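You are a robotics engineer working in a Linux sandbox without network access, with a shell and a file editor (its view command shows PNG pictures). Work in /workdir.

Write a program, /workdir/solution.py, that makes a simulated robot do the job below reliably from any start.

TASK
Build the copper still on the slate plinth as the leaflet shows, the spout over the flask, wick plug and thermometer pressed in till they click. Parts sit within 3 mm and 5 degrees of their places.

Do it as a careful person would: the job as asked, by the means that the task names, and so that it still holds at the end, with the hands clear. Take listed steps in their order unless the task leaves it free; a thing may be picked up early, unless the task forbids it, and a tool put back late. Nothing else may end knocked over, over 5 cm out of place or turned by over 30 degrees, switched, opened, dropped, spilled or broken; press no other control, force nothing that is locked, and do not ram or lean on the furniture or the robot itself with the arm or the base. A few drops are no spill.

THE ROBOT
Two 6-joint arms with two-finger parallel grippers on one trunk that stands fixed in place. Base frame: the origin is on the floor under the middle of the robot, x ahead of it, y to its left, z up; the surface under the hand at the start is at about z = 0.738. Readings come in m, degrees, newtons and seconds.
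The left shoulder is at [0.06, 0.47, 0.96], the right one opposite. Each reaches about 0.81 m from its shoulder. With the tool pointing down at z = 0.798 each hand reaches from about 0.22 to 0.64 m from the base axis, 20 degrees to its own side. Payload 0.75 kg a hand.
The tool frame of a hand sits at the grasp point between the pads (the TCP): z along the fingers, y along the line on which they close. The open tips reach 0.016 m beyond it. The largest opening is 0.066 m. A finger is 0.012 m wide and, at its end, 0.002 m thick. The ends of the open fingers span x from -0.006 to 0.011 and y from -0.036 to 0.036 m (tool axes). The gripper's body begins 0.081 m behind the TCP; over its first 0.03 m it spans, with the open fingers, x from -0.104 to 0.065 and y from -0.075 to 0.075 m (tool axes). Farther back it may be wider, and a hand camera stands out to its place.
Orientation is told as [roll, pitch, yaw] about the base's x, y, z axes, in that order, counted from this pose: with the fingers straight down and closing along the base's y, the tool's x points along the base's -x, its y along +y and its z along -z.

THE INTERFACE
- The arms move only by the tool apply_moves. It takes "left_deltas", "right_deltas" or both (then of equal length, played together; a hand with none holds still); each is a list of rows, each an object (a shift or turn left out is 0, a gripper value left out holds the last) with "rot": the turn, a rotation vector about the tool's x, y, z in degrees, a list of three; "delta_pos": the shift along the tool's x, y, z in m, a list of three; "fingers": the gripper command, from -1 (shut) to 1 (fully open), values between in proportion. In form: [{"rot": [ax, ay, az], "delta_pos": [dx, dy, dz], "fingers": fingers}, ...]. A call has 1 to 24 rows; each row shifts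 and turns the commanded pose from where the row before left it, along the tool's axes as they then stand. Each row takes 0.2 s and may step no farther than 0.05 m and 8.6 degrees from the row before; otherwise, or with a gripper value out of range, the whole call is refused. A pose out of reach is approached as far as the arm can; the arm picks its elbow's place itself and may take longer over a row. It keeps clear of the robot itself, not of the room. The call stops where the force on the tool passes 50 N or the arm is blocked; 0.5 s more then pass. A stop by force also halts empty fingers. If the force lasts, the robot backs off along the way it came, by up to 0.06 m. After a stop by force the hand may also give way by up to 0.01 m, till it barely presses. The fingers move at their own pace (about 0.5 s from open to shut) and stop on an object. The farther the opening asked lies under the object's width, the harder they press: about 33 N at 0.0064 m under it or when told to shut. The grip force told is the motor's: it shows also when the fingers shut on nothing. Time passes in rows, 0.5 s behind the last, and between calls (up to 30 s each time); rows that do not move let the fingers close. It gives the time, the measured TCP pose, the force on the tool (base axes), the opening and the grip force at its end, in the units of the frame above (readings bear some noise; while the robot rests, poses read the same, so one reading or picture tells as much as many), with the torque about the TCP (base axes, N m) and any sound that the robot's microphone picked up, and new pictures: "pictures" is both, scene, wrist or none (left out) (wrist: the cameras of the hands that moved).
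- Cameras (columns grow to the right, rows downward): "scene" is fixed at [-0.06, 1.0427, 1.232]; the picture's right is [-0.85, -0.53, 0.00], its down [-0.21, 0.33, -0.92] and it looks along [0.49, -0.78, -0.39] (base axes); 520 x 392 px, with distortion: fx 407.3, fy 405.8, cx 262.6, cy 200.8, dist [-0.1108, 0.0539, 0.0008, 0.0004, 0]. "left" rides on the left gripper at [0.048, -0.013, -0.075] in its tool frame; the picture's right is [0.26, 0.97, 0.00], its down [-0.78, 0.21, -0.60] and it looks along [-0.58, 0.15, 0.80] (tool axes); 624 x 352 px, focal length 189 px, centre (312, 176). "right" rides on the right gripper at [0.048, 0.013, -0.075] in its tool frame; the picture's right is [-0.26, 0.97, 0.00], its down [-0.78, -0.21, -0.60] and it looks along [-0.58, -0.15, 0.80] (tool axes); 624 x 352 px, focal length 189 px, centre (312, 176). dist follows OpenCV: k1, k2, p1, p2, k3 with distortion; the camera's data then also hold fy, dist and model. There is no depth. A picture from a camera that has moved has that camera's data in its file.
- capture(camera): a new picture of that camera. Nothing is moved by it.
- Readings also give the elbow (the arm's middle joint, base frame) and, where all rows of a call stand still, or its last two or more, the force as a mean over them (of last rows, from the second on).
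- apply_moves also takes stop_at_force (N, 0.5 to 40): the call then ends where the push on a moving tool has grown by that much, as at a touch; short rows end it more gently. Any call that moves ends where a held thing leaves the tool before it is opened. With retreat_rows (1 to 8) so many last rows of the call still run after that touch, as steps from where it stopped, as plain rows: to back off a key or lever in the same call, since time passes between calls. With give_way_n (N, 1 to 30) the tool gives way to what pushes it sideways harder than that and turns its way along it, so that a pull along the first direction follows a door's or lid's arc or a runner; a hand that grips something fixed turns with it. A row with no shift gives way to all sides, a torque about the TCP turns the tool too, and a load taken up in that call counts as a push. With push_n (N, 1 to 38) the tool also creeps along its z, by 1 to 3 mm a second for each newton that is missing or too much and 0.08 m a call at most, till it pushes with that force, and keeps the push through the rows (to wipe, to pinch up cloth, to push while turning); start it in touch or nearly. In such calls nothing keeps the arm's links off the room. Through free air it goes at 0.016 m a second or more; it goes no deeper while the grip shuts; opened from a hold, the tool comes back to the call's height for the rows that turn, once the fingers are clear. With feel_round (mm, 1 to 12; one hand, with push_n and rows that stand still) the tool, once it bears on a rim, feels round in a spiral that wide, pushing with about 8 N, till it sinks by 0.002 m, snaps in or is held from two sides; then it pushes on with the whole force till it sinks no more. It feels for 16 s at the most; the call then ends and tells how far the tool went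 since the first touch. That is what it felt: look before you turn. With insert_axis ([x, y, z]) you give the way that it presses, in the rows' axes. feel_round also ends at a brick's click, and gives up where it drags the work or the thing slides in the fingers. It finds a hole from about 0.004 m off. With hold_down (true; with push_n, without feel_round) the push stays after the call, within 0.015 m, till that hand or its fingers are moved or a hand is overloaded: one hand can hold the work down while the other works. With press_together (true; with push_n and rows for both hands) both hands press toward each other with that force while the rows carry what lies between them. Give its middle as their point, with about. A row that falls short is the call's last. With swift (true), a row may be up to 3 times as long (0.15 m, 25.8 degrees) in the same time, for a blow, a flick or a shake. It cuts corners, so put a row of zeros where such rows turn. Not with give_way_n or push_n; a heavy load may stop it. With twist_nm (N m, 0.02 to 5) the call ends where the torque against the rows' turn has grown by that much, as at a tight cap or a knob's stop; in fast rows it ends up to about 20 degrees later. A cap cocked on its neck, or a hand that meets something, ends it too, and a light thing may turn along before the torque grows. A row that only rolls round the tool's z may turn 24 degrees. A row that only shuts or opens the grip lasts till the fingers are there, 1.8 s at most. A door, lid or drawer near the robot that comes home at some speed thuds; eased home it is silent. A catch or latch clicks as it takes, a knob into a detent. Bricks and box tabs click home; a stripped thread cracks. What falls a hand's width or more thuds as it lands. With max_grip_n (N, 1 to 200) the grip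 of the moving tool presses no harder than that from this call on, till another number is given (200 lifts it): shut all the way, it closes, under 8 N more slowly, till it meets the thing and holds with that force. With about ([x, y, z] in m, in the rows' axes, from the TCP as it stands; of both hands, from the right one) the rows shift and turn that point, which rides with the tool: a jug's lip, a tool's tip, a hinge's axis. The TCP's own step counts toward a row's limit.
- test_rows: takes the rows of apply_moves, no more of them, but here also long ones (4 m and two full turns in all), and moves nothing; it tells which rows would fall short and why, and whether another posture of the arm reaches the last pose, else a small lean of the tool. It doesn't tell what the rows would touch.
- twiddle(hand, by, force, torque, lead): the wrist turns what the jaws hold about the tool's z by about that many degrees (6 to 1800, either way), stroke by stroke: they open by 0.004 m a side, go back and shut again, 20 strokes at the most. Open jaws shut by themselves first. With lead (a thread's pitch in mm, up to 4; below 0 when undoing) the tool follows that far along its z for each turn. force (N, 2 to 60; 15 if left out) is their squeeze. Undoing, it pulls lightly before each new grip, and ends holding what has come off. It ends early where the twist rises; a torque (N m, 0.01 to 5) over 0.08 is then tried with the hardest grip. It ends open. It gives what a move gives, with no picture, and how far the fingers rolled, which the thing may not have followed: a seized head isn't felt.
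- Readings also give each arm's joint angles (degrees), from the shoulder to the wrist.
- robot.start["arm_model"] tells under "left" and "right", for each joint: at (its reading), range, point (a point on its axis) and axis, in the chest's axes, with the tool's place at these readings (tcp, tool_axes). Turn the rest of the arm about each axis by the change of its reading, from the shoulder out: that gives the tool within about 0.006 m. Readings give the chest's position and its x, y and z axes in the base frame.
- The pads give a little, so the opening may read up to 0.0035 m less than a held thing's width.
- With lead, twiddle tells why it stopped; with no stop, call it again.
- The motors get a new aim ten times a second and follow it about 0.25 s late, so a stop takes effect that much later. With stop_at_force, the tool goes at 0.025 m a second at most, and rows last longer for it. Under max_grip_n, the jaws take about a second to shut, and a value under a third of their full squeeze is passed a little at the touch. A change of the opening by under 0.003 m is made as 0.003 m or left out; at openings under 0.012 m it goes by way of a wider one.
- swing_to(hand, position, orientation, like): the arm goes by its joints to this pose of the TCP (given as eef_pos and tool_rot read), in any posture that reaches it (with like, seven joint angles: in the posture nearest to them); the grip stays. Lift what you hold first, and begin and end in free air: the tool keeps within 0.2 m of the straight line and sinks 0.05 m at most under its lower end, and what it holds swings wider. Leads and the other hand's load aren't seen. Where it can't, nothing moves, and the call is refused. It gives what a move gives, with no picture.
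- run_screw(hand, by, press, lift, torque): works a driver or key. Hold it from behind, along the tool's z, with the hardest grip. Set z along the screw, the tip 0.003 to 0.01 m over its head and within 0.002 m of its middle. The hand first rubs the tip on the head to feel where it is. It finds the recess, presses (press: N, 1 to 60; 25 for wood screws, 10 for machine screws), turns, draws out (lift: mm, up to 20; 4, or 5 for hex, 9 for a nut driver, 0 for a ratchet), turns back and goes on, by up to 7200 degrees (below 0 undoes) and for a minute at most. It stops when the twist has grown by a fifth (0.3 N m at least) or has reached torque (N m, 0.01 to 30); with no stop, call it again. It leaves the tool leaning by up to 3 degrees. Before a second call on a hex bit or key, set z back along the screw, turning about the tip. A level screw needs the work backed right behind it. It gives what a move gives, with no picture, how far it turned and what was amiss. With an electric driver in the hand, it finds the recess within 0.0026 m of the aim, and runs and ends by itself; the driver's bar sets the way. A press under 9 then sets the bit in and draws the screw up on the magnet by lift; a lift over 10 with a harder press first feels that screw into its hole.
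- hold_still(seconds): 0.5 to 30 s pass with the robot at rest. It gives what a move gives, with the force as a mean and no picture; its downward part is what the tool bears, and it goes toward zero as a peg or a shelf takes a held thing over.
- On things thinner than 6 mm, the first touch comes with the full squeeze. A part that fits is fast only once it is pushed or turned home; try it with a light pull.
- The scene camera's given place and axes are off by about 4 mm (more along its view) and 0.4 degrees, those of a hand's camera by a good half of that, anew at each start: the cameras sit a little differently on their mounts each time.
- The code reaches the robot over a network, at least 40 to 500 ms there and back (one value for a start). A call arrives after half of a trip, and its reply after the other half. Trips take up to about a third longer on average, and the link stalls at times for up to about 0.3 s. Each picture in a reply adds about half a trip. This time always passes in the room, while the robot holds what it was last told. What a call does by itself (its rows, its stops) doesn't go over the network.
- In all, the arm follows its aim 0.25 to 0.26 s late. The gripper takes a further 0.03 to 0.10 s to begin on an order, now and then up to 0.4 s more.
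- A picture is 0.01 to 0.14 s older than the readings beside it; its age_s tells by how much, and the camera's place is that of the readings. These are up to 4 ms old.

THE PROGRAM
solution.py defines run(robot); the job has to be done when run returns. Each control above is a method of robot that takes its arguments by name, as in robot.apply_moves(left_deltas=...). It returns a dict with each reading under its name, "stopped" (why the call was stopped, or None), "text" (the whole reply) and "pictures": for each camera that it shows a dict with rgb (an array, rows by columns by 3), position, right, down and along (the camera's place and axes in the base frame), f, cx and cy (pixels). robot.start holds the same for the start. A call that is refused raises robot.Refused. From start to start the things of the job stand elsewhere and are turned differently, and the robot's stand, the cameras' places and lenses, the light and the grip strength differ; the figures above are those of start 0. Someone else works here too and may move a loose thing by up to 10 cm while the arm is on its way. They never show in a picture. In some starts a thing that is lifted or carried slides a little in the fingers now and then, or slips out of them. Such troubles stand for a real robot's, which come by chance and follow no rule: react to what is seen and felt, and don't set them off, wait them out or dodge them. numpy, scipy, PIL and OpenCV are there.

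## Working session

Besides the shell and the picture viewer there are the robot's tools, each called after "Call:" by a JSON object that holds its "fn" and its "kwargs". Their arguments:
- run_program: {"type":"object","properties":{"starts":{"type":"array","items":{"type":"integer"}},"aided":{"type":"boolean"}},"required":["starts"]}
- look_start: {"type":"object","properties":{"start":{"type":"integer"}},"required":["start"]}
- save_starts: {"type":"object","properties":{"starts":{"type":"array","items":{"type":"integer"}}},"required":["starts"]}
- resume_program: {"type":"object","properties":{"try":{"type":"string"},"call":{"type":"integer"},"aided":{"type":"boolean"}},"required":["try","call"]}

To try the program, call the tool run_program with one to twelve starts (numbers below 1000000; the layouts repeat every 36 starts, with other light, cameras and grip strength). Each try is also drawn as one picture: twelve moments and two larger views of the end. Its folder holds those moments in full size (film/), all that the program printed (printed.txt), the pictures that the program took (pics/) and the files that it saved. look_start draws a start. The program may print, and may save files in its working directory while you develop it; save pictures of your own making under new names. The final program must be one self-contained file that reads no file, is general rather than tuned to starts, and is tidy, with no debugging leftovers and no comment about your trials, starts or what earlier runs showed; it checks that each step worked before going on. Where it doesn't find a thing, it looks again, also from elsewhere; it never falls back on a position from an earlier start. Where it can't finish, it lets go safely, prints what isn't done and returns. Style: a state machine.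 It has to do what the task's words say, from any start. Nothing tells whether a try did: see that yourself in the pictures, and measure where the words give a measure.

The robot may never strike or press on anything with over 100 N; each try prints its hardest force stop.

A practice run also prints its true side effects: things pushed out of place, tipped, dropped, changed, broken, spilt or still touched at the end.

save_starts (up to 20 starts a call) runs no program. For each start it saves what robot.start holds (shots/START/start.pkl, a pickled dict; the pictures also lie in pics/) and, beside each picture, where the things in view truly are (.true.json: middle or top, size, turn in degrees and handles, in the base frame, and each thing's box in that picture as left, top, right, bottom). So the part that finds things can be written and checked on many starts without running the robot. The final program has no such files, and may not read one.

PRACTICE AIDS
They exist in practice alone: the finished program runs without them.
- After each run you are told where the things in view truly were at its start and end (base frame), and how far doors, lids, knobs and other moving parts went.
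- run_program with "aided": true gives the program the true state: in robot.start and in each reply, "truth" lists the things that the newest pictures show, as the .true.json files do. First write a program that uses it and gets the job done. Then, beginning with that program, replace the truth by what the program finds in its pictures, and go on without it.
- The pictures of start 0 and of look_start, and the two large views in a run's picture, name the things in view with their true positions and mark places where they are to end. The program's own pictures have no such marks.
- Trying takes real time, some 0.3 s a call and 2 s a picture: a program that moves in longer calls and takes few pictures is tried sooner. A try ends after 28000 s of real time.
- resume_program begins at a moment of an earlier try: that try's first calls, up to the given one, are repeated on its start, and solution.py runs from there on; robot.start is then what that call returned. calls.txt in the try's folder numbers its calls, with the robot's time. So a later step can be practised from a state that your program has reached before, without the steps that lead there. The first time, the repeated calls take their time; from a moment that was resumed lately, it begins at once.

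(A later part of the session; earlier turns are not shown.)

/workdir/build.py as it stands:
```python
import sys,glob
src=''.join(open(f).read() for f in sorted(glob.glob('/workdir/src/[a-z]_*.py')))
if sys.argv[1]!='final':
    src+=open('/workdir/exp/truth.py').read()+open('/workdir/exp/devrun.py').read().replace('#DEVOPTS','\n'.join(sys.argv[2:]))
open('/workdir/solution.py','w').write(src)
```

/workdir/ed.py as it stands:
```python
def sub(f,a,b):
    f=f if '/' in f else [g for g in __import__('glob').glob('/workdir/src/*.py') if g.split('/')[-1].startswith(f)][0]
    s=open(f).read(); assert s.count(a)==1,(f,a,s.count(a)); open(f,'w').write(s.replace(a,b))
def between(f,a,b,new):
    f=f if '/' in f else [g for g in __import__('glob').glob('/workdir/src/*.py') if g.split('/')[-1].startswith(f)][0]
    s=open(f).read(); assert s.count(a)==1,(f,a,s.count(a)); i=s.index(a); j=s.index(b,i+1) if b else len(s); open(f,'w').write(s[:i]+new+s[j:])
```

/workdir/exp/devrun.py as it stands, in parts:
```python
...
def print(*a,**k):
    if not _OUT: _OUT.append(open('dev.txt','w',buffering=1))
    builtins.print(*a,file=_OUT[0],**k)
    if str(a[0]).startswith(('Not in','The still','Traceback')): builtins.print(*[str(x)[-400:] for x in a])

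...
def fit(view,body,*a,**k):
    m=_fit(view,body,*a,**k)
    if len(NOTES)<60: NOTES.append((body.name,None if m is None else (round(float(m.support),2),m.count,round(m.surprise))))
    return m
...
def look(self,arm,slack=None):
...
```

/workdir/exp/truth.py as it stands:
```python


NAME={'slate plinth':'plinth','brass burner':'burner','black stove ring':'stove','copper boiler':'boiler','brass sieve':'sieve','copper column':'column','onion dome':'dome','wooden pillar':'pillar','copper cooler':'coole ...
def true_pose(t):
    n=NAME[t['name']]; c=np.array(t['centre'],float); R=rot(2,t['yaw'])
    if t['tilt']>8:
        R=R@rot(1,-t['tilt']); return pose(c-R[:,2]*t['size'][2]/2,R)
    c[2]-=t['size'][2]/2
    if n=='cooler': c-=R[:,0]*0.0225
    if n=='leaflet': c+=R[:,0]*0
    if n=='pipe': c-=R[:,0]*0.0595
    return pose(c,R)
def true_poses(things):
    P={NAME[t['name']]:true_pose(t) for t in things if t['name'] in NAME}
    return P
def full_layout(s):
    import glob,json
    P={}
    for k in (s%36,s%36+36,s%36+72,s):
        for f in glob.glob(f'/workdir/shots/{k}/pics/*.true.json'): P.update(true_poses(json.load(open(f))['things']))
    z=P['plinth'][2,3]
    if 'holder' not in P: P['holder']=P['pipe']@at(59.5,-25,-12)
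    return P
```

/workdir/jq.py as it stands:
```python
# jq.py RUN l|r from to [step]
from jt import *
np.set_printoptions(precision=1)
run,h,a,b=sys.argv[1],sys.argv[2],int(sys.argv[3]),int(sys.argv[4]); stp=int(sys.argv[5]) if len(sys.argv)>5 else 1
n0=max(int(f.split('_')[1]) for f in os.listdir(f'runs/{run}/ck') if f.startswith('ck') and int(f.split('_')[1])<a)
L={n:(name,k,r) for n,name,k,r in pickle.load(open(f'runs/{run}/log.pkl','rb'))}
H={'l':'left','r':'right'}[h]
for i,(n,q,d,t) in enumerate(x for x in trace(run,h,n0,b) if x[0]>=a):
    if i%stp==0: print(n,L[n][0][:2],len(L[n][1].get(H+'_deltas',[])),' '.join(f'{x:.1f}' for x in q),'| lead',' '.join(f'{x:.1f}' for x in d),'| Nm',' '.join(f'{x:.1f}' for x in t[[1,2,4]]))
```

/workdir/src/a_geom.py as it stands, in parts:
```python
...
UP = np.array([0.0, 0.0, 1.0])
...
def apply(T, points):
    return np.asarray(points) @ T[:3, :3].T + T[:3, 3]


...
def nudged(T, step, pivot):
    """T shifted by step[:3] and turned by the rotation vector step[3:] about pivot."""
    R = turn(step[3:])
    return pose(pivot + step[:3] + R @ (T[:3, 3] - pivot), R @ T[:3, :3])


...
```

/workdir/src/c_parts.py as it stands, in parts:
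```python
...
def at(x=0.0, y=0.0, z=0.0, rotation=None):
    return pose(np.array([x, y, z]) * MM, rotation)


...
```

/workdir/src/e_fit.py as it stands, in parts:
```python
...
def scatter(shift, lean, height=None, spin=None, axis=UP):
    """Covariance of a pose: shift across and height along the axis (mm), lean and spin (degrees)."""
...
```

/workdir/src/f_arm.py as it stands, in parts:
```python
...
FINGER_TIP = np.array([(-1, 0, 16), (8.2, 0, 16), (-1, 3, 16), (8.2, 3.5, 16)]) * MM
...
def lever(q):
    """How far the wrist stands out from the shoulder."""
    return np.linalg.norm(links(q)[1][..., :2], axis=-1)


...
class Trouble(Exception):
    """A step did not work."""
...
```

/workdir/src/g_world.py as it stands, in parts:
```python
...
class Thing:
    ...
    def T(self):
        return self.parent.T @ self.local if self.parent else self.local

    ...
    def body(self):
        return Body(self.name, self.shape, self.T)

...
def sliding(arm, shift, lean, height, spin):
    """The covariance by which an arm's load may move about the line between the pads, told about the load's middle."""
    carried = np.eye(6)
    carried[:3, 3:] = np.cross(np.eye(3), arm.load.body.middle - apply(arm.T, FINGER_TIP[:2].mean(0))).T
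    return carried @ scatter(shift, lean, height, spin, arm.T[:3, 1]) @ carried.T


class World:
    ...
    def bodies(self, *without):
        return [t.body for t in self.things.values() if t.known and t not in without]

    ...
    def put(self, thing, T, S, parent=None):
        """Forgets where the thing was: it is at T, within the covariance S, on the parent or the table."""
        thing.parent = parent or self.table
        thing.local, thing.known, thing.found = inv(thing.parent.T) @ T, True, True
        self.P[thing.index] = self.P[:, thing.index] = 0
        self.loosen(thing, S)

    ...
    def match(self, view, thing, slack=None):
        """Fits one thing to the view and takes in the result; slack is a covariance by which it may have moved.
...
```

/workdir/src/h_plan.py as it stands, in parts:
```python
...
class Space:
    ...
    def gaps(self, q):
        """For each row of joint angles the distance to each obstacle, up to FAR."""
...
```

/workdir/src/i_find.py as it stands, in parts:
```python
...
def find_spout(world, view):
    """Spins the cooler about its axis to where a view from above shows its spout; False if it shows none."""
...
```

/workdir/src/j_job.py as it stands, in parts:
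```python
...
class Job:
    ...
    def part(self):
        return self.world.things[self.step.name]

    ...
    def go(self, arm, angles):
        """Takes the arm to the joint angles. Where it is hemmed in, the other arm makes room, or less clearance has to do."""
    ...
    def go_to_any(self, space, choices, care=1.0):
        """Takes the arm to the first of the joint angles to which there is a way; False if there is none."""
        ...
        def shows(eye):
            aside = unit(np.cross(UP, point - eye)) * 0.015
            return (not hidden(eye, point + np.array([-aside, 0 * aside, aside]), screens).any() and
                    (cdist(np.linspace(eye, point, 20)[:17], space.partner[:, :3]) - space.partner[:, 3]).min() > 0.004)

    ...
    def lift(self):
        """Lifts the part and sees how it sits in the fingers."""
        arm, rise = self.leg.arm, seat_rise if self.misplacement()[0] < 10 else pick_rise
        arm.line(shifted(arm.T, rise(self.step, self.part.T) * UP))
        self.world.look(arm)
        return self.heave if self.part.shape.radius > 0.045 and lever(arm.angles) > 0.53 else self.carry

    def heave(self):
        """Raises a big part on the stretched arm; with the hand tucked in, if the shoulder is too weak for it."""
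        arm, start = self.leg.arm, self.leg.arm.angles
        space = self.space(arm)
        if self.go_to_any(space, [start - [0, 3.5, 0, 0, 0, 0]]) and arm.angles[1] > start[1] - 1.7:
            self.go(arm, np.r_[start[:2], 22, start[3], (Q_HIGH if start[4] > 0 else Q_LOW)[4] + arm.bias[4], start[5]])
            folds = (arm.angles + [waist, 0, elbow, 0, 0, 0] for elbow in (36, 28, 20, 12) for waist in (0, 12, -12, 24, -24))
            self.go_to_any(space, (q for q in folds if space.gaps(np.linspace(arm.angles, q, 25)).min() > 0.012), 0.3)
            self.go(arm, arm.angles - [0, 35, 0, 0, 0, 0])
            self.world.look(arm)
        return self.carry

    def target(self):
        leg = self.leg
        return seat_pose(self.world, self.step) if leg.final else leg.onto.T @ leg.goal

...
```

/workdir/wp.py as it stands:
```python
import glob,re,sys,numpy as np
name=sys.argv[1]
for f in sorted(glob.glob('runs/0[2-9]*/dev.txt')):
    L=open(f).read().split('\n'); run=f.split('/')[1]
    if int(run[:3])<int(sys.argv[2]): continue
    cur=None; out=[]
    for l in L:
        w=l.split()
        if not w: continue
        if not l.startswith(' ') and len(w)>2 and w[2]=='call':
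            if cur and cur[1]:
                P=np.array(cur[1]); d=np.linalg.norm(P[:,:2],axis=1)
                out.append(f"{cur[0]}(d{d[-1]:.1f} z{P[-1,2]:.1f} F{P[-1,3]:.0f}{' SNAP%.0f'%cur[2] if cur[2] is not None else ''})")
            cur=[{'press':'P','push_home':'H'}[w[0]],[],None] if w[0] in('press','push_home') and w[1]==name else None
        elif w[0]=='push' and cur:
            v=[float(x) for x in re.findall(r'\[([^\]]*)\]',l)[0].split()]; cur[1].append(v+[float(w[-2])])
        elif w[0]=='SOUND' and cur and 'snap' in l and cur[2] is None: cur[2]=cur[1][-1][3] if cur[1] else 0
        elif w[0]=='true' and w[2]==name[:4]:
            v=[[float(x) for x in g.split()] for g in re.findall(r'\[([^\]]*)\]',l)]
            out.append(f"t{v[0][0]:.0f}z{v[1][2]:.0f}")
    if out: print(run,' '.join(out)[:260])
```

```bash
cd /workdir && ./ds.sh 053_start211 | cut -c1-400; head -16 runs/053_start211/dev.txt | cut -c1-180; python jq.py 053_start211 l 481 494
```

```text
== 053_start211
t0 s138.0z-70 p137.5 e1.1 <TROUBLE 527 check the boiler has not stayed where it was put> surv@529 | boil@578Lc1 | siev@634Lc1 <Not in place: sieve, column, dome, cooler, coil, pipe, thermometer> <VERDICT sieve 185.0 z-130.0 t0 y-0; column 351.4 z-140.5 t0 y0; dome 288.4 z-180.5 t0 y-0; cooler 372.1 z-94.2 t0 y-83; coil 157.9 z-105.2 t0 y-0; pipe 364.4 z-178.5 t0 y>
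heave boiler call 481 t=0 real=0
   travel l 1 -> [-32.  57.  50.  15.  44. -26.] off [-0.   3.4  0.2  0.   0.3 -0.1]
   travel l 1 -> [-32.  58.  21.  15. 118. -26.] off [-0.   1.2 -0.6 -0.1 -0.5 -0. ]
   travel l 1 -> [-32.  58.  49.  15. 118. -26.] off [ 0.   0.4 -0.6 -0.  -0.4  0.3]
   travel l 1 -> [-32.  22.  50.  15. 118. -26.] off [ 0.  -1.   0.9 -0.2 -0.1  0.1]
   look 488 l 0.3s boil(0.13,302,4) boil(0.18,372,8) stov(0.3,258,3) hold(0.22,60,0) hold(0.19,67,2) | err vs plin [-69.1  22.4  10.1] tilt 40.0/[34]
carry boiler call 488 t=781 real=23
   travel l 1 -> [ -47.   46.   49.   27.  107. -128.] off [-0.1 -1.4  0.6 -0.5  0.   0.1]
   look 490 l 0.1s boil(0.11,297,4) boil(0.18,369,11) | err vs stov [-35.5 -41.2 -35.2] tilt 0.7/[65]
align boiler call 490 t=785 real=29
   travel r 2 -> [ 78.  58.  53. -71.  55.  83.] off [-0.1 -0.   0.3  0.1 -0.2 -0.1]
   look 494 r 0.3s stov(0.52,190,2) boil(0.11,162,0) boil(0.11,171,0) | err vs stov [-35.5 -41.2 -34.2] tilt 0.7/[65]
   settle 1x [-0.4  0.4  0.7] [0.1 0.3 0.1]
   look 497 l 0.2s boil(0.11,306,5) boil(0.17,375,4) | err vs stov [-35.2 -40.  -35. ] tilt 0.4/[66]
   look 498 r 0.3s stov(0.5,187,1) boil(0.16,128,2) boil(0.17,138,8) | err vs stov [-35.2 -40.  -35. ] tilt 0.4/[66]
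insert boiler call 498 t=800 real=51Traceback (most recent call last):
  File "/workdir/jq.py", line 5, in <module>
    n0=max(int(f.split('_')[1]) for f in os.listdir(f'runs/{run}/ck') if f.startswith('ck') and int(f.split('_')[1])<a)
ValueError: max() iterable argument is empty
```

```bash
cd /workdir && cat src/g_world.py
```

```text
# ---------------------------------------------------------------- what is known of the room

MOUNT = {hand: pose([0.0478, side * 0.0125, -0.0747], Rotation.from_matrix(np.array(
    [[-side * 0.2558, 0.9667, 0], [-0.7757, -side * 0.2052, -0.5968], [-0.577, -side * 0.1528, 0.8023]]).T).as_matrix())
    for hand, side in (("left", -1), ("right", 1))}
POSTURE_ERROR = np.array([0.15, 0.25, 0.25, 0.3, 0.3, 0.3])
ARM_ERROR = np.r_[1.2, 1.2, 1.2, 3, 3, 3, POSTURE_ERROR, [4 * MM] * 3]
BALL = unit(np.array([(x, y, z) for x in (-1, 0, 1) for y in (-1, 0, 1) for z in (-1, 0, 1) if x or y or z]))


class FingerEdges(Shape):
    """The outline of the open fingers, by which a camera's place on its hand is measured."""

    def __init__(self):
        lines = [(FINGER_TIP[0], FINGER_TIP[1], 0.1, 0.9, 6), (FINGER_TIP[3], FINGER_HEEL[3], 0.03, 0.8, 40),
                 (FINGER_TIP[0], FINGER_HEEL[0], 0.03, 0.7, 40)]
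        points = np.vstack([a + np.linspace(s0, s1, n)[:, None] * (b - a) for a, b, s0, s1, n in lines])
        runs = np.vstack([np.tile(unit(b - a), (n, 1)) for a, b, _, _, n in lines])
        runs = np.vstack([runs, runs * [1, -1, 1]])
        self.creases = np.hstack([np.vstack(both_fingers(points, WIDEST)), runs, runs])
        self.solids = self.back = ()
        self.middle, self.radius = np.zeros(3), 0.0


class Thing:
    """A pose that hangs on a parent (an arm, another thing or nothing), with six entries in the world's covariance."""

    def __init__(self, name, parent, local, index):
        self.name, self.parent, self.local, self.index = name, parent, local, slice(index, index + 6)
        self.shape = SHAPES.get(name)
        self.found = False          # it has been found once
        self.known = False          # its place is known now
        self.moved = False          # a hand has been at it
        self.built = False          # it sits where the leaflet shows it

    @property
    def T(self):
        return self.parent.T @ self.local if self.parent else self.local

    @property
    def body(self):
        return Body(self.name, self.shape, self.T)

    def own_jacobian(self, pivot):
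        T = self.T
        R = T[:3, :3]
        return np.block([[R, np.cross(R.T, pivot - T[:3, 3]).T], [0 * R, R]])

    def jacobian(self, pivot):
        J = self.parent.jacobian(pivot) if self.parent else np.zeros((6, STATES))
        J[:, self.index] = self.own_jacobian(pivot)
        return J

    def correct(self, change):
        self.local = self.local @ pose(change[:3], turn(change[3:]))


def sliding(arm, shift, lean, height, spin):
    """The covariance by which an arm's load may move about the line between the pads, told about the load's middle."""
    carried = np.eye(6)
    carried[:3, 3:] = np.cross(np.eye(3), arm.load.body.middle - apply(arm.T, FINGER_TIP[:2].mean(0))).T
    return carried @ scatter(shift, lean, height, spin, arm.T[:3, 1]) @ carried.T


class World:
    """One Kalman filter over the arms' errors, the cameras' mounts, the table and all things on it."""

    def __init__(self, robot):
        self.robot, self.P = robot, np.zeros((STATES, STATES))
        self.arms = [Arm(robot, "left", 0), Arm(robot, "right", 15)]
        indices = iter(range(30, STATES, 6))
        self.table = Thing("table", None, pose([0.45, 0, 0.74]), next(indices))
        self.P[self.table.index, self.table.index] = scatter(0, 0, height=10)
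        self.things = {name: Thing(name, self.table, np.eye(4), next(indices)) for name in SHAPES}
        for arm in self.arms:
            self.P[arm.index, arm.index] = np.diag(ARM_ERROR) ** 2
            arm.camera = Thing("camera", arm, MOUNT[arm.hand], next(indices))
            self.P[arm.camera.index, arm.camera.index] = scatter(1.4, 0.25, height=3)
        self.ground = None
        self.frames = [*self.arms, *[arm.camera for arm in self.arms], self.table, *self.things.values()]

    @property
    def floor(self):
        return self.table.T[2, 3]

    def other(self, arm):
        return self.arms[arm is self.arms[0]]

    def bodies(self, *without):
        return [t.body for t in self.things.values() if t.known and t not in without]

    # The filter.

    def update(self, H, S, step, after=0.0):
        """Takes in that the quantities H x, of covariance S, were found at step with the covariance after."""
        K = np.linalg.solve(S, H @ self.P).T
        self.P -= K @ (S - after) @ K.T
        self.P = (self.P + self.P.T) / 2
        change = K @ step
        for frame in self.frames:
            frame.correct(change[frame.index])

    def loosen(self, thing, S):
        """The thing may have moved: adds a covariance, told in base axes about its middle."""
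        back = np.linalg.inv(thing.own_jacobian(thing.body.middle))
        self.P[thing.index, thing.index] += back @ S @ back.T

    def drift(self, arm, least=0.0):
        """The part of the arm's errors that goes with its posture changes as it moves."""
        keep = math.exp(-np.sum((arm.q - arm.settled_at) ** 2) / 35 ** 2 - least)
        arm.settled_at, i = arm.q.copy(), slice(arm.index.start + 6, arm.index.start + 12)
        self.P[i] *= keep
        self.P[:, i] *= keep
        self.P[i, i] += np.diag(POSTURE_ERROR ** 2) * (1 - keep ** 2)
        arm.correct(np.r_[np.zeros(6), arm.errors[6:12] * (keep - 1), np.zeros(3)])

    def hang(self, thing, parent):
        """From now on the thing moves with that parent."""
        T = thing.T
        old = thing.jacobian(T[:3, 3]) - parent.jacobian(T[:3, 3])
        A = np.eye(STATES)
        A[thing.index] = np.linalg.solve(thing.own_jacobian(T[:3, 3]), old)
        self.P = A @ self.P @ A.T
        thing.parent, thing.local = parent, inv(parent.T) @ T

    def put(self, thing, T, S, parent=None):
        """Forgets where the thing was: it is at T, within the covariance S, on the parent or the table."""
        thing.parent = parent or self.table
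        thing.local, thing.known, thing.found = inv(thing.parent.T) @ T, True, True
        self.P[thing.index] = self.P[:, thing.index] = 0
        self.loosen(thing, S)

    def tie(self, thing, frame, T, pivot, noise):
        """Takes in that the thing is at T, which moves with the frame, within the noise (about the pivot)."""
        H = thing.jacobian(pivot) - frame.jacobian(pivot)
        carried = T @ inv(thing.T)
        self.update(H, H @ self.P @ H.T + noise, np.r_[apply(carried, pivot) - pivot, rotvec(carried)])

    def doubt(self, thing, frame, pivot):
        """The covariance of a thing's pose as seen from a frame."""
        H = thing.jacobian(pivot) - frame.jacobian(pivot)
        return H @ self.P @ H.T

    # Pictures.

    def shoot(self, arm):
        """A picture from the resting arm, with the readings that go with it."""
        reply = arm.send([{"delta_pos": [0.0, 0.0, 0.0]}], pictures="wrist")
        self.other(arm).read(reply)
        for each in self.arms:
            self.drift(each)
            if each.load and not each.holds():
                each.give_up(f"the {each.load.name} left the tool")
        return reply["pictures"][arm.hand]

    def picture(self, arm):
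        """A new view, with the hands masked out."""
        shot = self.shoot(arm)
        other = self.other(arm)
        balls = [middle + radius * BALL for middle, radius in zip(*other.body_balls(other.angles))]
        view = View(shot, arm.camera.T, arm.fingers() + other.fingers() + balls)
        view.arm, view.q = arm, arm.q
        return view

    @contextmanager
    def recall(self, view):
        """Lets the arm stand, in thought, where it took the view."""
        arm, now = view.arm, view.arm.q
        arm.q = view.q
        self.drift(arm)
        view.camera = arm.camera.T
        yield arm
        view.camera, arm.q = arm.camera.T, now
        self.drift(arm)

    def measure_mount(self, arm):
        """Finds the camera's place on the hand from the open fingers in its picture."""
        view = View(self.shoot(arm), arm.camera.T)
        H = arm.jacobian(arm.T[:3, 3]) - arm.camera.jacobian(arm.T[:3, 3])
        S = H @ self.P @ H.T + scatter(0.2, 0.05)
        match = fit(view, Body("fingers", FingerEdges(), arm.T), S)
        if match and match.support > 0.5:
            self.update(H, S, match.step, match.covariance)
            return True
        return False

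    def match(self, view, thing, slack=None):
        """Fits one thing to the view and takes in the result; slack is a covariance by which it may have moved.

        Gives True if it is there, False if it isn't and None if the view can't tell."""
        arm, body = view.arm, thing.body
        view.camera = arm.camera.T
        others, sight = self.bodies(thing), body.middle - view.camera[:3, 3]
        distance, edges = np.linalg.norm(sight), Edges(view, body, others)
        H = thing.jacobian(body.middle) - arm.camera.jacobian(body.middle)
        S = H @ self.P @ H.T + scatter(0.2 + 1.2 * distance, 0.02 / body.shape.radius,
                                       0.3 + distance * (2 + 0.2 / body.shape.radius), axis=sight / distance)
        match = fit(view, body, S, others, edges)
        if match and slack is not None and match.merit < 0.7:
            moved = fit(view, body, S + slack, others, edges)
            gain = 0.23 if thing.parent in self.arms and match.merit > 0.3 else 0.1
            if moved and moved.merit > max(match.merit + gain, 0.35):
                match, S = moved, S + slack
                self.loosen(thing, slack)
        if match is None or match.merit < 0.27:
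            return False if match and match.count > 50 else None
        self.update(H, S, match.step, match.covariance)
        return True

    def absorb(self, view, slack):
        """Fits all known things to the view; gives what it told of each."""
        shown = [(len(Edges(view, t.body, self.bodies(t), cell=4)), t) for t in self.things.values() if t.known]
        seen = {thing: self.match(view, thing, slack.get(thing))
                for count, thing in sorted(shown, key=lambda pair: -pair[0]) if count >= 12}
        view.camera = view.arm.camera.T
        return seen

    def look(self, arm, slack=None):
        """Takes a picture and fits all known things to it; gives the view and what it told of each."""
        view, slack = self.picture(arm), {self.things["holder"]: scatter(6, 0, 0, 5), **(slack or {})}
        for each in self.arms:
            if each.load:
                self.loosen(each.load, sliding(each, 0.2, 0.08, 0.05, 0.3) * (each is arm))
                slack[each.load] = sliding(each, 2.5, 3, 0.2, 9)
        seen = self.absorb(view, slack)
        if self.things["cooler"] in slack:
            find_spout(self, view)
        return view, seen

    def review(self, views):
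        """Fits all known things to earlier views afresh; gives those that the views speak against."""
        for arm in self.arms:
            self.P[arm.index, arm.index] += np.diag(0.2 * ARM_ERROR) ** 2
        votes = {thing: 0 for thing in self.things.values() if thing.known}
        for thing in votes:
            self.loosen(thing, scatter(2, 0, 0, 1) if thing.parent is self.table else scatter(0.5, 0.2))
        for view in views:
            with self.recall(view):
                for thing, there in self.absorb(view, {}).items():
                    votes[thing] += {True: 1, False: -1, None: 0}[there]
        return [thing for thing in votes if votes[thing] < 0]

    def stray(self, body, views):
        """The body at a pose nearby that the views bear out clearly better, if there is one."""
        others = self.bodies(self.things[body.name])

        def merit(candidate):
            return sum(m.merit for m in (fit(view, candidate, scatter(0.7, 0.5), others) for view in views) if m)

        matches = [fit(view, body.at(shifted(body.T, rise * UP)), scatter(4, 6), others) for view in views for rise in (0, 0.01)]
        best = max((match.body for match in matches if match), key=merit, default=body)
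        return best if merit(best) > merit(body) + 0.09 * len(views) else None

    # Taking and leaving things.

    def take(self, arm, thing):
        """The fingers have shut on the thing: it rides along with them."""
        self.drift(arm, 0.03)
        self.hang(thing, arm)
        arm.load, arm.held, thing.built = thing, arm.opening, False
        self.loosen(thing, sliding(arm, 0.4, 1.5, 2.0, 1.0))

    def square(self, arm, pad):
        """Takes in that the axis of the load runs square between the pads, at that point (in the tool frame)."""
        T, across, pad = arm.load.T, arm.T[:3, 1], apply(arm.T, pad)
        axis = T[:3, 2]
        point = T[:3, 3] + axis * ((pad - T[:3, 3]) @ axis)
        squared = turn_between(axis, axis - across * (axis @ across))
        T = nudged(T, np.r_[across * ((pad - point) @ across), rotvec(squared)], point)
        noise = scatter(100, 0, 0.3, axis=across) + scatter(0, 100, 0, 0.5, axis=unit(np.cross(across, axis)))
        self.tie(arm.load, arm, T, point, noise)

    def leave(self, arm, parent):
        """The fingers have opened: the load stays on the parent."""
        self.drift(arm, 0.03)
        self.hang(arm.load, parent)
        arm.load = None

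    def lay(self, thing):
        """Takes in that the thing rests on the table."""
        T, middle = thing.T, thing.body.middle
        if upright(T):
            T = nudged(T, np.r_[0, 0, 0, rotvec(turn_between(T[:3, 2], UP))], middle)
        T = shifted(T, (self.floor - thing.body.at(T).bottom) * UP)
        self.tie(thing, self.table, T, middle, scatter(100, 0.2 if upright(T) else 100, 0.3, 100))
```

```bash
cd /workdir && cat > hp.py <<'E'
import glob,re,sys,numpy as np,collections
tot=collections.Counter(); vals=collections.defaultdict(list)
for f in sorted(glob.glob('runs/0[3-9]*/dev.txt')):
    run=f.split('/')[1]
    if int(run[:3])<36: continue
    st=None; hand=None; out=[]
    for l in open(f):
        w=l.split()
        if not w: continue
        if not l.startswith(' ') and len(w)>2 and w[2]=='call':
            st,name=w[0],w[1]
            if st=='approach': hand=w[6][0]
        elif w[0]=='look' and st in('lift','heave','carry','align','insert') and w[2]==hand and 'err vs' in l:
            m=[(float(a),int(b)) for a,b in re.findall(name[:4]+r'\(([\d.]+),(\d+),',l)]
            e=np.linalg.norm([float(x) for x in re.findall(r'\[([^\]]*)\]',l)[0].split()])
            best=max(m) if m else (0,0)
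            vals[name].append(best)
            if best[0]<0.29 or e>6: out.append(f"{st[:3]}:{name[:4]}@{w[1]} {best} e{e:.0f}")
    if out: print(run,'; '.join(out)[:330])
for n,v in vals.items(): v=np.array(v); print(n,len(v),np.percentile(v[:,0],[1,5,50]).round(2),np.percentile(v[:,1],[1,5,50]))
E
python hp.py; cat src/e_fit.py | sed -n 15,83p
```

```text
036_start87 lif:wick@408 (0.59, 72) e16; lif:pipe@937 (0.76, 219) e10
036_start90 lif:wick@273 (0.5, 86) e24; lif:cool@731 (0.49, 230) e76
036_start92 lif:wick@361 (0.6, 77) e9; lif:cool@834 (0.62, 296) e74
036_start95 lif:wick@254 (0.53, 78) e19; lif:cool@597 (0.67, 298) e6; lif:ther@771 (0.62, 67) e7
037_start101 lif:wick@254 (0.49, 76) e14
037_start96 lif:wick@264 (0.61, 86) e7; car:wick@267 (0.55, 91) e18; lif:wick@288 (0.53, 79) e19
037_start97 car:wick@254 (0.46, 84) e10; lif:wick@276 (0.43, 71) e19
037_start98 lif:ther@796 (0.84, 41) e28; car:ther@799 (0.68, 44) e32; ali:ther@807 (0.71, 43) e32; ins:ther@811 (0.77, 42) e39; lif:ther@851 (0.5, 70) e29; car:ther@853 (0.52, 68) e32; ali:ther@859 (0.54, 67) e32; ins:ther@863 (0.43, 63) e31; ins:ther@885 (0.57, 67) e36; lif:ther@921 (0.38, 69) e40; car:ther@923 (0.32, 74) e43; ali:ther@929
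037_start99 lif:wick@228 (0.44, 80) e17
038_start98 car:ther@800 (0.58, 81) e21; lif:ther@831 (0.78, 62) e18
039_start102 lif:wick@193 (0.59, 75) e12; car:wick@196 (0.51, 78) e22; lif:wick@288 (0.37, 81) e18
039_start106 lif:boil@368 (0.54, 425) e6; lif:cool@575 (0.57, 309) e6
039_start107 lif:wick@232 (0.62, 85) e12; car:wick@234 (0.63, 81) e22; lif:wick@261 (0.47, 78) e17; ali:pipe@989 (0.63, 260) e6; lif:pipe@1075 (0.81, 304) e8
039_start126 lif:wick@226 (0.55, 77) e27; lif:pipe@932 (0.41, 239) e82
039_start130 lif:wick@254 (0.5, 76) e17; car:wick@258 (0.48, 75) e18; lif:wick@281 (0.53, 85) e20
041_start113 lif:wick@235 (0.47, 73) e21
041_start124 lif:wick@229 (0.51, 84) e21; car:wick@232 (0.44, 81) e19; lif:wick@255 (0.48, 89) e18; lif:colu@496 (0.21, 143) e102; car:colu@499 (0.19, 142) e468; ali:colu@507 (0.19, 149) e468; ali:colu@514 (0.19, 150) e463; ins:colu@518 (0.29, 123) e460; lif:colu@626 (0.45, 379) e33; car:colu@628 (0.46, 376) e38; lif:colu@651 (0.71, 169) e37
041_start127 lif:wick@318 (0.53, 87) e25; car:wick@321 (0.51, 85) e19; lif:wick@345 (0.58, 81) e20
041_start129 lif:wick@431 (0.64, 83) e18; car:wick@434 (0.66, 84) e20; lif:wick@458 (0.45, 82) e17; car:boil@583 (0.6, 425) e6; lif:siev@685 (0.68, 171) e6
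041_start140 lif:wick@452 (0.57, 73) e19; car:wick@455 (0.61, 77) e18; lif:wick@480 (0.67, 76) e19
046_start136 lif:wick@246 (0.65, 88) e11; car:wick@249 (0.7, 86) e18; lif:wick@271 (0.54, 80) e18; lif:pipe@874 (0.74, 218) e8
046_start147 lif:wick@324 (0.58, 76) e21
046_start151 lif:wick@259 (0.62, 72) e25; car:wick@263 (0.54, 77) e18; lif:wick@291 (0.58, 80) e20
046_start158 lif:wick@238 (0.59, 94) e16; car:wick@242 (0.5, 90) e19; lif:wick@267 (0.37, 72) e21; lif:colu@557 (0.74, 415) e6
046_start208 car:wick@260 (0.68, 80) e22; lif:wick@284 (0.5, 73) e17; lif:pipe@1269 (0.73, 214) e10
049_start209 lif:burn@71 (0.61, 274) e7; lif:stov@440 (0.51, 489) e6; lif:dome@847 (0.69, 80) e7
049_start211 lif:wick@317 (0.51, 79) e19
049_start212 car:wick@361 (0.51, 87) e14; lif:wick@388 (0.59, 79) e19
049_start213 car:wick@232 (0.51, 74) e19; lif:wick@258 (0.55, 80) e17
050_start213 car:wick@318 (0.65, 71) e30; ali:wick@325 (0.65, 72) e13; car:wick@330 (0.55, 71) e183; car:wick@344 (0.62, 75) e142
burner 136 [0.53 0.54 0.64] [197.35 201.   256.  ]
flask 118 [0.4  0.46 0.69] [36.  39.  83.5]
pillar 120 [0.42 0.46 0.53] [244. 246. 330.]
wick 161 [0.37 0.39 0.54] [68. 70. 77.]
stove 147 [0.36 0.38 0.51] [280.46 300.3  470.  ]
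boiler 119 [0.46 0.49 0.59] [255. 257. 391.]
sieve 113 [0.44 0.48 0.62] [ 38.24  48.   121.  ]
column 145 [0.19 0.43 0.57] [142.44 150.6  297.  ]
dome 123 [0.44 0.48 0.64] [59.  61.1 86. ]
cooler 121 [0.34 0.39 0.54] [243.2 268.  295. ]
coil 109 [0.34 0.36 0.46] [133.96 166.4  278.  ]
pipe 152 [0.45 0.48 0.64] [ 60.51 173.1  236.  ]
thermometer 133 [0.33 0.39 0.67] [41. 41. 65.]
    return S


def scan(view, edges, steps, pivot, blur):
    """Scores many small rigid steps (rows of six) by the edge ridges under the moved edge points."""
    stride = 1 + len(edges) // 200
    points, doubled = edges.points[::stride], edges.doubled()[::stride].astype(np.float32)
    back = inv(view.camera)
    R = back[:3, :3] @ Rotation.from_rotvec(steps[:, 3:]).as_matrix()
    local = (points - pivot) @ R.transpose(0, 2, 1) + apply(back, pivot + steps[:, :3])[:, None]
    uv = view.pixels(local.astype(np.float32))
    ridges = sample(view.blurred(blur), uv[..., 0], uv[..., 1])
    inside = ((uv > 0) & (uv < view.size - 1)).all(-1)
    return ((ridges * doubled).sum(2) * inside).mean(1)


def search(view, edges, S, pivot, spread):
    """The step that suits the picture best, among those that the covariance S allows."""
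    root = np.linalg.cholesky(S).T
    z = RANDOM.normal(size=(int(min(4000, 250 * spread)), 6)) * 1.2
    blurs = [b for b in (5, 3, 2) if b < 0.7 * spread] + [1.2, 1.2]
    for blur in blurs:
        best = z[np.argsort(0.003 * (z * z).sum(1) - scan(view, edges, z @ root, pivot, blur))[:24]]
        z = np.repeat(best, 16, axis=0)
        z += RANDOM.normal(size=z.shape) * RANDOM.random((len(z), 1)) * min(0.7, 1.5 * blur / spread)
    return best[0] @ root


@dataclass
class Match:
    """A body fitted to a picture."""
    body: Body
    step: np.ndarray
    covariance: np.ndarray
    support: float
    count: int
    surprise: float

    @property
    def merit(self):
        return self.support - 0.006 * max(self.surprise - 6, 0)


def fit(view, body, S, others=(), edges=None):
    """Moves the body, within the covariance S, till its edges lie on the picture's. None if it is out of sight."""
    pivot, prior, step = body.middle, np.linalg.inv(S), np.zeros(6)
    edges = edges or Edges(view, body, others)
    if len(edges) < 15:
        return None
    J = edges.jacobian(pivot)
    spread = math.sqrt(np.mean(((J @ S) * J).sum(1)))
    if spread > 1.3:
        step = search(view, edges, S, pivot, spread)
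    for reach in (4, 3, 2.5):
        if step.any():
            edges = Edges(view, body.at(nudged(body.T, step, pivot)), others)
        if len(edges) < 15:
            return None
        J, d = edges.jacobian(pivot + step[:3]), np.zeros(6)
        offsets, weights = edges.peaks(view, reach)
        for sigma in np.geomspace(0.55 * reach, 0.22 * reach, 6):
            w = weights * np.exp(-0.5 * ((offsets - (J @ d)[:, None]) / sigma) ** 2)
            agree = w.max(1)
            w /= (w.sum(1, keepdims=True) + 0.15) * 3.0 * max(sigma, 0.7) ** 2
            H = J.T @ (J * w.sum(1)[:, None]) + prior
            d = np.linalg.solve(H, J.T @ (w * offsets).sum(1) - prior @ step)
        step = np.r_[step[:3] + d[:3], rotvec(turn(d[3:]) @ turn(step[3:]))]
    return Match(body.at(nudged(body.T, step, pivot)), step, np.linalg.inv(H), agree.mean(), len(edges),
                 step @ prior @ step)
```

```bash
cd /workdir && cat > e.py <<'E'
from ed import *
between('j_','''    def heave(self):''','''    def target(self):''','''    def stalls(self):
        """Tries whether the shoulder is too weak to lift the arm as it stands."""
        arm, start = self.leg.arm, self.leg.arm.angles
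        return self.go_to_any(self.space(arm), [start - [0, 3.5, 0, 0, 0, 0]]) and arm.angles[1] > start[1] - 1.7

    def heave(self):
        """Raises a big part on the stretched arm, with the hand tucked in as far as the shoulder needs it."""
        arm, start, space = self.leg.arm, self.leg.arm.angles, self.space(self.leg.arm)
        tucked = np.r_[start[:2], 22, start[3], math.copysign(100, start[4]), start[5]]
        self.go(arm, tucked)
        if self.stalls():
            folds = (tucked + [waist, 0, elbow, 0, 18 * (start[4] > 0), 0] for elbow in (20, 12, 0) for waist in (0, 12, -12, 24, -24))
            self.go_to_any(space, (q for q in folds if space.gaps(np.linspace(tucked, q, 25)).min() > 0.012), 0.3)
        self.go(arm, arm.angles - [0, 35, 0, 0, 0, 0])
        self.world.look(arm)
        return self.carry

''')
sub('j_','''        return self.heave if self.part.shape.radius > 0.045 and lever(arm.angles) > 0.53 else self.carry''','''        return self.heave if self.part.shape.radius > 0.045 and lever(arm.angles) > 0.53 and self.stalls() else self.carry''')
sub('g_','''        if self.things["cooler"] in slack:
            find_spout(self, view)
        return view, seen
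''','''        if seen.get(arm.load) is False:
            self.find_load(view)
            raise Trouble(f"the {arm.load.name} has swung between the fingers")
        if self.things["cooler"] in slack:
            find_spout(self, view)
        return view, seen

    def find_load(self, view):
        """Takes in how far the load of the view's arm has swung about the line between the pads, if that shows."""
        arm, load = view.arm, view.arm.load
        S, pivot = sliding(arm, 3, 3, 0.5, 9), apply(arm.T, FINGER_TIP[:2].mean(0) - 0.006 * UP)
        poses = [nudged(load.T, np.r_[0, 0, 0, angle * arm.T[:3, 1]], pivot) for angle in np.radians(np.arange(-120, 121, 15))]
        matches = [match for match in (fit(view, load.body.at(T), S, self.bodies(load)) for T in poses) if match and match.count > 50]
        best = max(matches, key=lambda match: match.merit, default=None)
        if best and best.merit > 0.35:
            self.put(load, best.body.T, best.covariance + scatter(1, 1), arm)
''')
E
python e.py; grep -n "def look\|World.look\|def find_spout" -A12 exp/devrun.py | head -50; ls runs/049_start211/ck | grep -E "ck_4[78]"; python build.py dev "DEV['stop']=('sieve','approach')" "DEV['resume']='/workdir/runs/049_start211/ck/ck_481_heave.pkl'"
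```

```text
48:_look=World.look
49:def look(self,arm,slack=None):
50-    NOTES.clear(); t0=time.process_time(); view,seen=_look(self,arm,slack); R=self.robot; t1=time.process_time()
51-    LOOKS.append(dict(n=R.n,hand=arm.hand,pic=R.pic,camera=view.camera,clear=(view.clear>0),bodies={b.name:b.T for b in self.bodies()},truth=dict(R.fresh),raw=getattr(R,'raw',None),state=STATE[0],q=[a.q for a in self.arms],opening=[a.opening for a in self.arms],tools=[a.T for a in self.arms],mounts=[a.camera.local for a in self.arms],floor=self.table.T[2,3],step=JOB[0].step and JOB[0].step.name))
52-    l=LOOKS.pop(); l['clear']=cv2.imencode('.png',l['clear'].astype(np.uint8))[1]; l['pic']=dict(l['pic'],rgb=cv2.imencode('.png',l['pic']['rgb'])[1]); os.makedirs('looks',exist_ok=True); pickle.dump(l,open(f'looks/{R.n:04d}.pkl','wb'))
53-    j=JOB[0]; focus=[j.step.name,j.step.base] if j.step else []
54-    o=' '.join(f'{n[:4]}{m}' for n,m in NOTES if n in focus or (m and m[0]<.3 and m[1]>50))
55-    if j.step and j.step.name in R.fresh:
56-        ref='plinth' if STATE[0] in('approach','poise','grasp','lift','heave') else j.step.base
57-        if ref in R.truth:
58-            e=(j.part.T[:3,3]-self.things[ref].T[:3,3])-(R.truth[j.step.name][:3,3]-R.truth[ref][:3,3]); o+=f' | err vs {ref[:4]} {e*1e3}'
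59-        o+=f" tilt {angle_between(j.part.T[:3,2],UP):.1f}/{[t['tilt'] for t in R.raw if NAME.get(t['name'])==j.step.name]}"
60-    print(f'   look {R.n} {arm.hand[0]} {t1-t0:.1f}s',o.replace(', ',','))
61-    return view,seen
62:World.look=look
63-_settle=Arm.settle
64-def settle(self,goal,point,*a,**k):
65-    n=self.robot.n; r=_settle(self,goal,point,*a,**k); m=self.miss(goal,apply(self.T,point)); print(f'   settle {self.robot.n-n}x',m[:3]*1e3,np.degrees(m[3:])); return r
66-Arm.settle=settle
67-_line=Arm.line
68-def line(self,goal,pace=.5,learn=True):
69-    _line(self,goal,pace,learn)
70-    if not learn: m=self.miss(goal,self.T[:3,3]); print(f'   line {self.robot.n} at',JOB[0].offset() if self.load else np.r_[m[:3]*1e3,np.degrees(m[3:])],f'behind {-m[2]*1e3:.1f}','F',self.wrench[:3])
71-Arm.line=line
72-_push=Arm.push
73-def push(self,force,point,anchor):
74-    r=_push(self,force,point,anchor); print(f'   push {self.robot.n} at',JOB[0].offset() if self.load else (self.T[:3,3]-anchor[:3,3])*1e3,f'F {self.bearing():.1f} {self.wrench[2]}'); return r
ck_475_grasp.pkl
ck_479_lift.pkl
ck_481_heave.pkl
ck_485_carry.pkl
ck_485_put_aside.pkl
ck_485_recover.pkl
ck_487_carry.pkl
ck_487_put_aside.pkl
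ck_487_recover.pkl
ck_489_carry.pkl
ck_489_put_aside.pkl
ck_489_recover.pkl
```

Call:
{"fn": "resume_program", "kwargs": {"try": "049_start211", "call": 481, "aided": true}}

```text
start 211: the program ran to its end; ended at 983 s after 148 calls; force stops 0; side effects: none; picture: runs/054_start211/film.png
truly, at the start (base frame, m): slate plinth middle [0.461, 0.095, 0.756], turned -86.0 degrees; brass burner middle [0.341, 0.215, 0.756], turned -62.0 degrees; black stove ring middle [0.444, 0.314, 0.771], turned -13.0 degrees; copper boiler middle [0.661, 0.145, 0.782], turned -44.0 degrees; brass sieve middle [0.279, 0.123, 0.76], turned 98.0 degrees; copper column middle [0.444, 0.531, 0.767], turned 52.0 degrees; onion dome middle [0.413, 0.403, 0.774], turned -91.0 degrees; wooden pillar middle [0.484, -0.174, 0.783], turned 131.0 degrees; copper cooler middle [0.309, -0.292, 0.784], turned -169.0 degrees; cooling coil middle [0.343, -0.042, 0.789], turned -113.0 degrees; receiving flask middle [0.53, -0.29, 0.773], turned -108.0 degrees; swan neck pipe middle [0.683, -0.149, 0.795], turned -105.0 degrees; wick plug middle [0.254, -0.089, 0.752], turned 119.0 degrees; round thermometer middle [0.561, 0.093, 0.756], turned 121.0 degrees; knurled spindle middle [0.389, 0.64, 0.793], turned -87.0 degrees; black hand wheel middle [0.304, 0.643, 0.758], turned -87.0 degrees
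truly, at the end (base frame, m): slate plinth middle [0.461, 0.095, 0.756], turned -86.0 degrees; brass burner middle [0.456, 0.179, 0.776], turned -79.0 degrees; black stove ring middle [0.456, 0.18, 0.791], turned -27.0 degrees; copper boiler middle [0.456, 0.18, 0.852], turned -73.0 degrees; brass sieve middle [0.279, 0.123, 0.76], turned 98.0 degrees; copper column middle [0.444, 0.531, 0.767], turned 52.0 degrees; onion dome middle [0.413, 0.403, 0.774], turned -91.0 degrees; wooden pillar middle [0.463, 0.061, 0.803], turned -166.0 degrees; copper cooler middle [0.309, -0.292, 0.784], turned -169.0 degrees; cooling coil middle [0.343, -0.042, 0.789], turned -113.0 degrees; receiving flask middle [0.469, -0.012, 0.793], turned -81.0 degrees; swan neck pipe middle [0.683, -0.149, 0.795], turned -105.0 degrees; round thermometer middle [0.561, 0.093, 0.756], turned 121.0 degrees; leaflet middle [0.684, 0.501, 0.875], turned -85.0 degrees; pipe holder middle [0.659, -0.143, 0.775], turned -105.0 degrees
Not in place: sieve, column, dome, cooler, coil, pipe, thermometer
VERDICT sieve 185.0 z-130.0 t0 y-0; column 351.4 z-140.5 t0 y0; dome 227.1 z-180.5 t0 y-0; cooler 372.1 z-94.2 t0 y-83; coil 157.9 z-105.2 t0 y-0; pipe 364.4 z-178.5 t0 y-19; thermometer 136.9 z-259.5 t0 y-0;
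```

```bash
cd /workdir && ./ds.sh 054_start211 | cut -c1-400; head -26 runs/054_start211/dev.txt | cut -c1-180
```

```text
== 054_start211
<TROUBLE 484 heave the left arm fell short (it does not follow)> put_@484 <TROUBLE 486 carry the left arm fell short (stopped in row 12 (left han> put_@486 <TROUBLE 488 carry the left arm fell short (stopped in row 13 (left han> put_@488 <TROUBLE 490 carry the left arm fell short (stopped in row 12 (left han> surv@499 | boil@545Lc1 retr@594 | siev@626Lc1 <Not in place: sieve, column, dome, cooler,
heave boiler call 481 t=0 real=0
   travel l 1 -> [-32.  57.  22.  15. 100. -27.] off [-0.   0.   0.  -0.2 -0.1 -0.2]
TROUBLE 484 heave the left arm fell short (it does not follow)
recover boiler call 484 t=768 real=9
put_aside boiler call 484 t=768 real=9
carry boiler call 484 t=768 real=9
  STOPPED 486 stopped in row 12 (left hand): the arm was blocked; the commanded pose is now the measured one []
TROUBLE 486 carry the left arm fell short (stopped in row 12 (left hand): the arm was blocked; the commanded pose is now the measured one)
recover boiler call 486 t=773 real=14
put_aside boiler call 486 t=773 real=14
carry boiler call 486 t=773 real=14
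  STOPPED 488 stopped in row 13 (left hand): the arm was blocked; the commanded pose is now the measured one []
TROUBLE 488 carry the left arm fell short (stopped in row 13 (left hand): the arm was blocked; the commanded pose is now the measured one)
recover boiler call 488 t=777 real=18
put_aside boiler call 488 t=777 real=18
carry boiler call 488 t=777 real=18
  STOPPED 490 stopped in row 12 (left hand): the arm was blocked; the commanded pose is now the measured one []
TROUBLE 490 carry the left arm fell short (stopped in row 12 (left hand): the arm was blocked; the commanded pose is now the measured one)
recover boiler call 490 t=781 real=22
   sink 497 True 44.7,-19.9,41.8(F-6.2) 44.1,-18.8,32.5(o-0.97 F-5.9) 46.6,-14.8,27.2(o-0.64 F0.8) 48.2,-14.5,26.3(o0.17 F12.8) 48.0,-14.4,26.4(o0.38 F6.4) 48.0,-14.4,26.4(o0.58 F8
survey boiler call 499 t=793 real=36
   travel l 1 -> [ -9. -30. 134.   0.  73.   6.] off [ 0.1 -2.1 -1.2  0.3  0.5 -0. ]
   travel l 1 -> [ -9.  -1. 109.   0.  71.   6.] off [-0.2 -0.3 -0.1  0.2 -0.3 -0.2]
   travel l 1 -> [-9. 17. 85.  0. 67.  7.] off [-0.   0.1 -0.4  0.   0.7  0.1]
   travel l 1 -> [-30.  28.  71.   0.  67. -15.] off [-0.2  0.2  0.1  0.1 -0.3  0.1]
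   travel l 1 -> [-45.  37.  58.  -0.  57. -30.] off [-0.1  0.1  0.4 -0.1 -0.4 -0. ]
```

```bash
cd /workdir && cat > e.py <<'E'
from ed import *
sub('j_','''[start - [0, 3.5, 0, 0, 0, 0]]) and arm.angles[1] > start[1] - 1.7''','''[start - [0, 2.9, 0, 0, 0, 0]]) and arm.angles[1] > start[1] - 1.4''')
E
python e.py; python - <<'E'
import pickle
L=pickle.load(open('/workdir/runs/054_start211/log.pkl','rb'))
for l in L[:4]:
    r=l[-1] if isinstance(l,(tuple,list)) else l
    print([x.get('left_joint angles') for x in (l if isinstance(l,(tuple,list)) else [l]) if isinstance(x,dict)])
E
python build.py dev "DEV['stop']=('sieve','approach')" "DEV['resume']='/workdir/runs/049_start211/ck/ck_481_heave.pkl'"
```

```text
[None, [31.4, 56.1, 0.0, 23.0, -15.2, 99.1, 24.6]]
[None, [31.4, 57.2, 0.0, 21.3, -15.3, 100.2, 24.8]]
[None, [31.4, 57.2, 0.0, 23.6, -15.1, 98.9, 24.9]]
[None, [31.4, 58.2, 0.0, 24.2, -14.8, 98.9, 24.9]]
```

Call:
{"fn": "resume_program", "kwargs": {"try": "049_start211", "call": 481, "aided": true}}

```text
start 211: the program ran to its end; ended at 952 s after 125 calls; force stops 0; side effects: none; picture: runs/055_start211/film.png
truly, at the start (base frame, m): slate plinth middle [0.461, 0.095, 0.756], turned -86.0 degrees; brass burner middle [0.341, 0.215, 0.756], turned -62.0 degrees; black stove ring middle [0.444, 0.314, 0.771], turned -13.0 degrees; copper boiler middle [0.661, 0.145, 0.782], turned -44.0 degrees; brass sieve middle [0.279, 0.123, 0.76], turned 98.0 degrees; copper column middle [0.444, 0.531, 0.767], turned 52.0 degrees; onion dome middle [0.413, 0.403, 0.774], turned -91.0 degrees; wooden pillar middle [0.484, -0.174, 0.783], turned 131.0 degrees; copper cooler middle [0.309, -0.292, 0.784], turned -169.0 degrees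; cooling coil middle [0.343, -0.042, 0.789], turned -113.0 degrees; receiving flask middle [0.53, -0.29, 0.773], turned -108.0 degrees; swan neck pipe middle [0.683, -0.149, 0.795], turned -105.0 degrees; wick plug middle [0.254, -0.089, 0.752], turned 119.0 degrees; round thermometer middle [0.561, 0.093, 0.756], turned 121.0 degrees; knurled spindle middle [0.389, 0.64, 0.793], turned -87.0 degrees; black hand wheel middle [0.304, 0.643, 0.758], turned -87.0 degrees
truly, at the end (base frame, m): slate plinth middle [0.461, 0.095, 0.756], turned -86.0 degrees; brass burner middle [0.456, 0.179, 0.776], turned -79.0 degrees; black stove ring middle [0.457, 0.18, 0.791], turned -27.0 degrees; copper boiler middle [0.457, 0.18, 0.852], turned -123.0 degrees; brass sieve middle [0.279, 0.123, 0.76], turned 98.0 degrees; copper column middle [0.444, 0.531, 0.767], turned 52.0 degrees; onion dome middle [0.413, 0.403, 0.774], turned -91.0 degrees; wooden pillar middle [0.463, 0.061, 0.803], turned -166.0 degrees; copper cooler middle [0.309, -0.292, 0.784], turned -169.0 degrees; cooling coil middle [0.343, -0.042, 0.789], turned -113.0 degrees; receiving flask middle [0.469, -0.012, 0.793], turned -81.0 degrees; swan neck pipe middle [0.683, -0.149, 0.795], turned -105.0 degrees; round thermometer middle [0.561, 0.093, 0.756], turned 121.0 degrees; leaflet middle [0.684, 0.501, 0.875], turned -85.0 degrees; pipe holder middle [0.659, -0.143, 0.775], turned -105.0 degrees
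Not in place: sieve, column, dome, cooler, coil, pipe, thermometer
VERDICT sieve 185.0 z-130.0 t0 y-0; column 351.4 z-140.5 t0 y0; dome 227.1 z-180.5 t0 y-0; cooler 372.1 z-94.2 t0 y-83; coil 157.9 z-105.2 t0 y-0; pipe 364.4 z-178.5 t0 y-19; thermometer 136.9 z-259.5 t0 y-0;
```

```bash
cd /workdir && ./ds.sh 055_start211 | cut -c1-400; head -16 runs/055_start211/dev.txt | cut -c1-180
```

```text
== 055_start211
<TROUBLE 488 heave the boiler has swung between the fingers> put_@488 surv@501 | boil@546Lc1 | siev@603Lc1 <Not in place: sieve, column, dome, cooler, coil, pipe, thermometer> <VERDICT sieve 185.0 z-130.0 t0 y-0; column 351.4 z-140.5 t0 y0; dome 227.1 z-180.5 t0 y-0; cooler 372.1 z-94.2 t0 y-83; coil 157.9 z-105.2 t0 y-0; pipe 364.4 z-178.5 t0 y>
heave boiler call 481 t=0 real=0
   travel l 1 -> [-32.  58.  22.  15. 100. -26.] off [-0.   0.7  0.3 -0.2 -0.3 -0. ]
   travel l 1 -> [-32.  57.  21.  15. 101. -27.] off [-0.   2.7 -1.5 -0.1  0.9 -0.2]
   travel l 1 -> [-31.  56.  42.  15. 117. -26.] off [ 0.  -0.4  0.1  0.1 -1.3  0. ]
   travel l 1 -> [-31.  21.  41.  15. 118. -26.] off [-0.  -0.1 -0.8  0.   1.3  0.2]
TROUBLE 488 heave the boiler has swung between the fingers
recover boiler call 488 t=778 real=18
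put_aside boiler call 488 t=778 real=18
carry boiler call 488 t=778 real=18
   travel l 1 -> [-67.  53.  48.  19.  99.  44.] off [-0.2 -0.3 -0.9 -0.3  0.6 -0.1]
   look 490 l 0.3s boil(0.61,436,0) boil(0.61,433,0) stov(0.97,22,0) | err vs stov [-0.6 -0.2  0.6] tilt 0.8/[1]
set_down boiler call 490 t=784 real=23
   settle 2x [-0.7 -2.   0.1] [ 0.   0.1 -0.1]
   sink 497 True 1.5,0.2,4.4(F-7.0) 1.1,1.6,0.7(o-0.20 F-5.1) 1.6,1.7,0.5(o0.12 F-1.3) 1.7,1.8,0.6(o0.34 F-0.4) 2.0,1.3,0.8(o0.61 F5.0)
release boiler call 497 t=793 real=30
check boiler call 500 t=798 real=33
```

```bash
cd /workdir && python build.py dev
```

```text
(no output)
```

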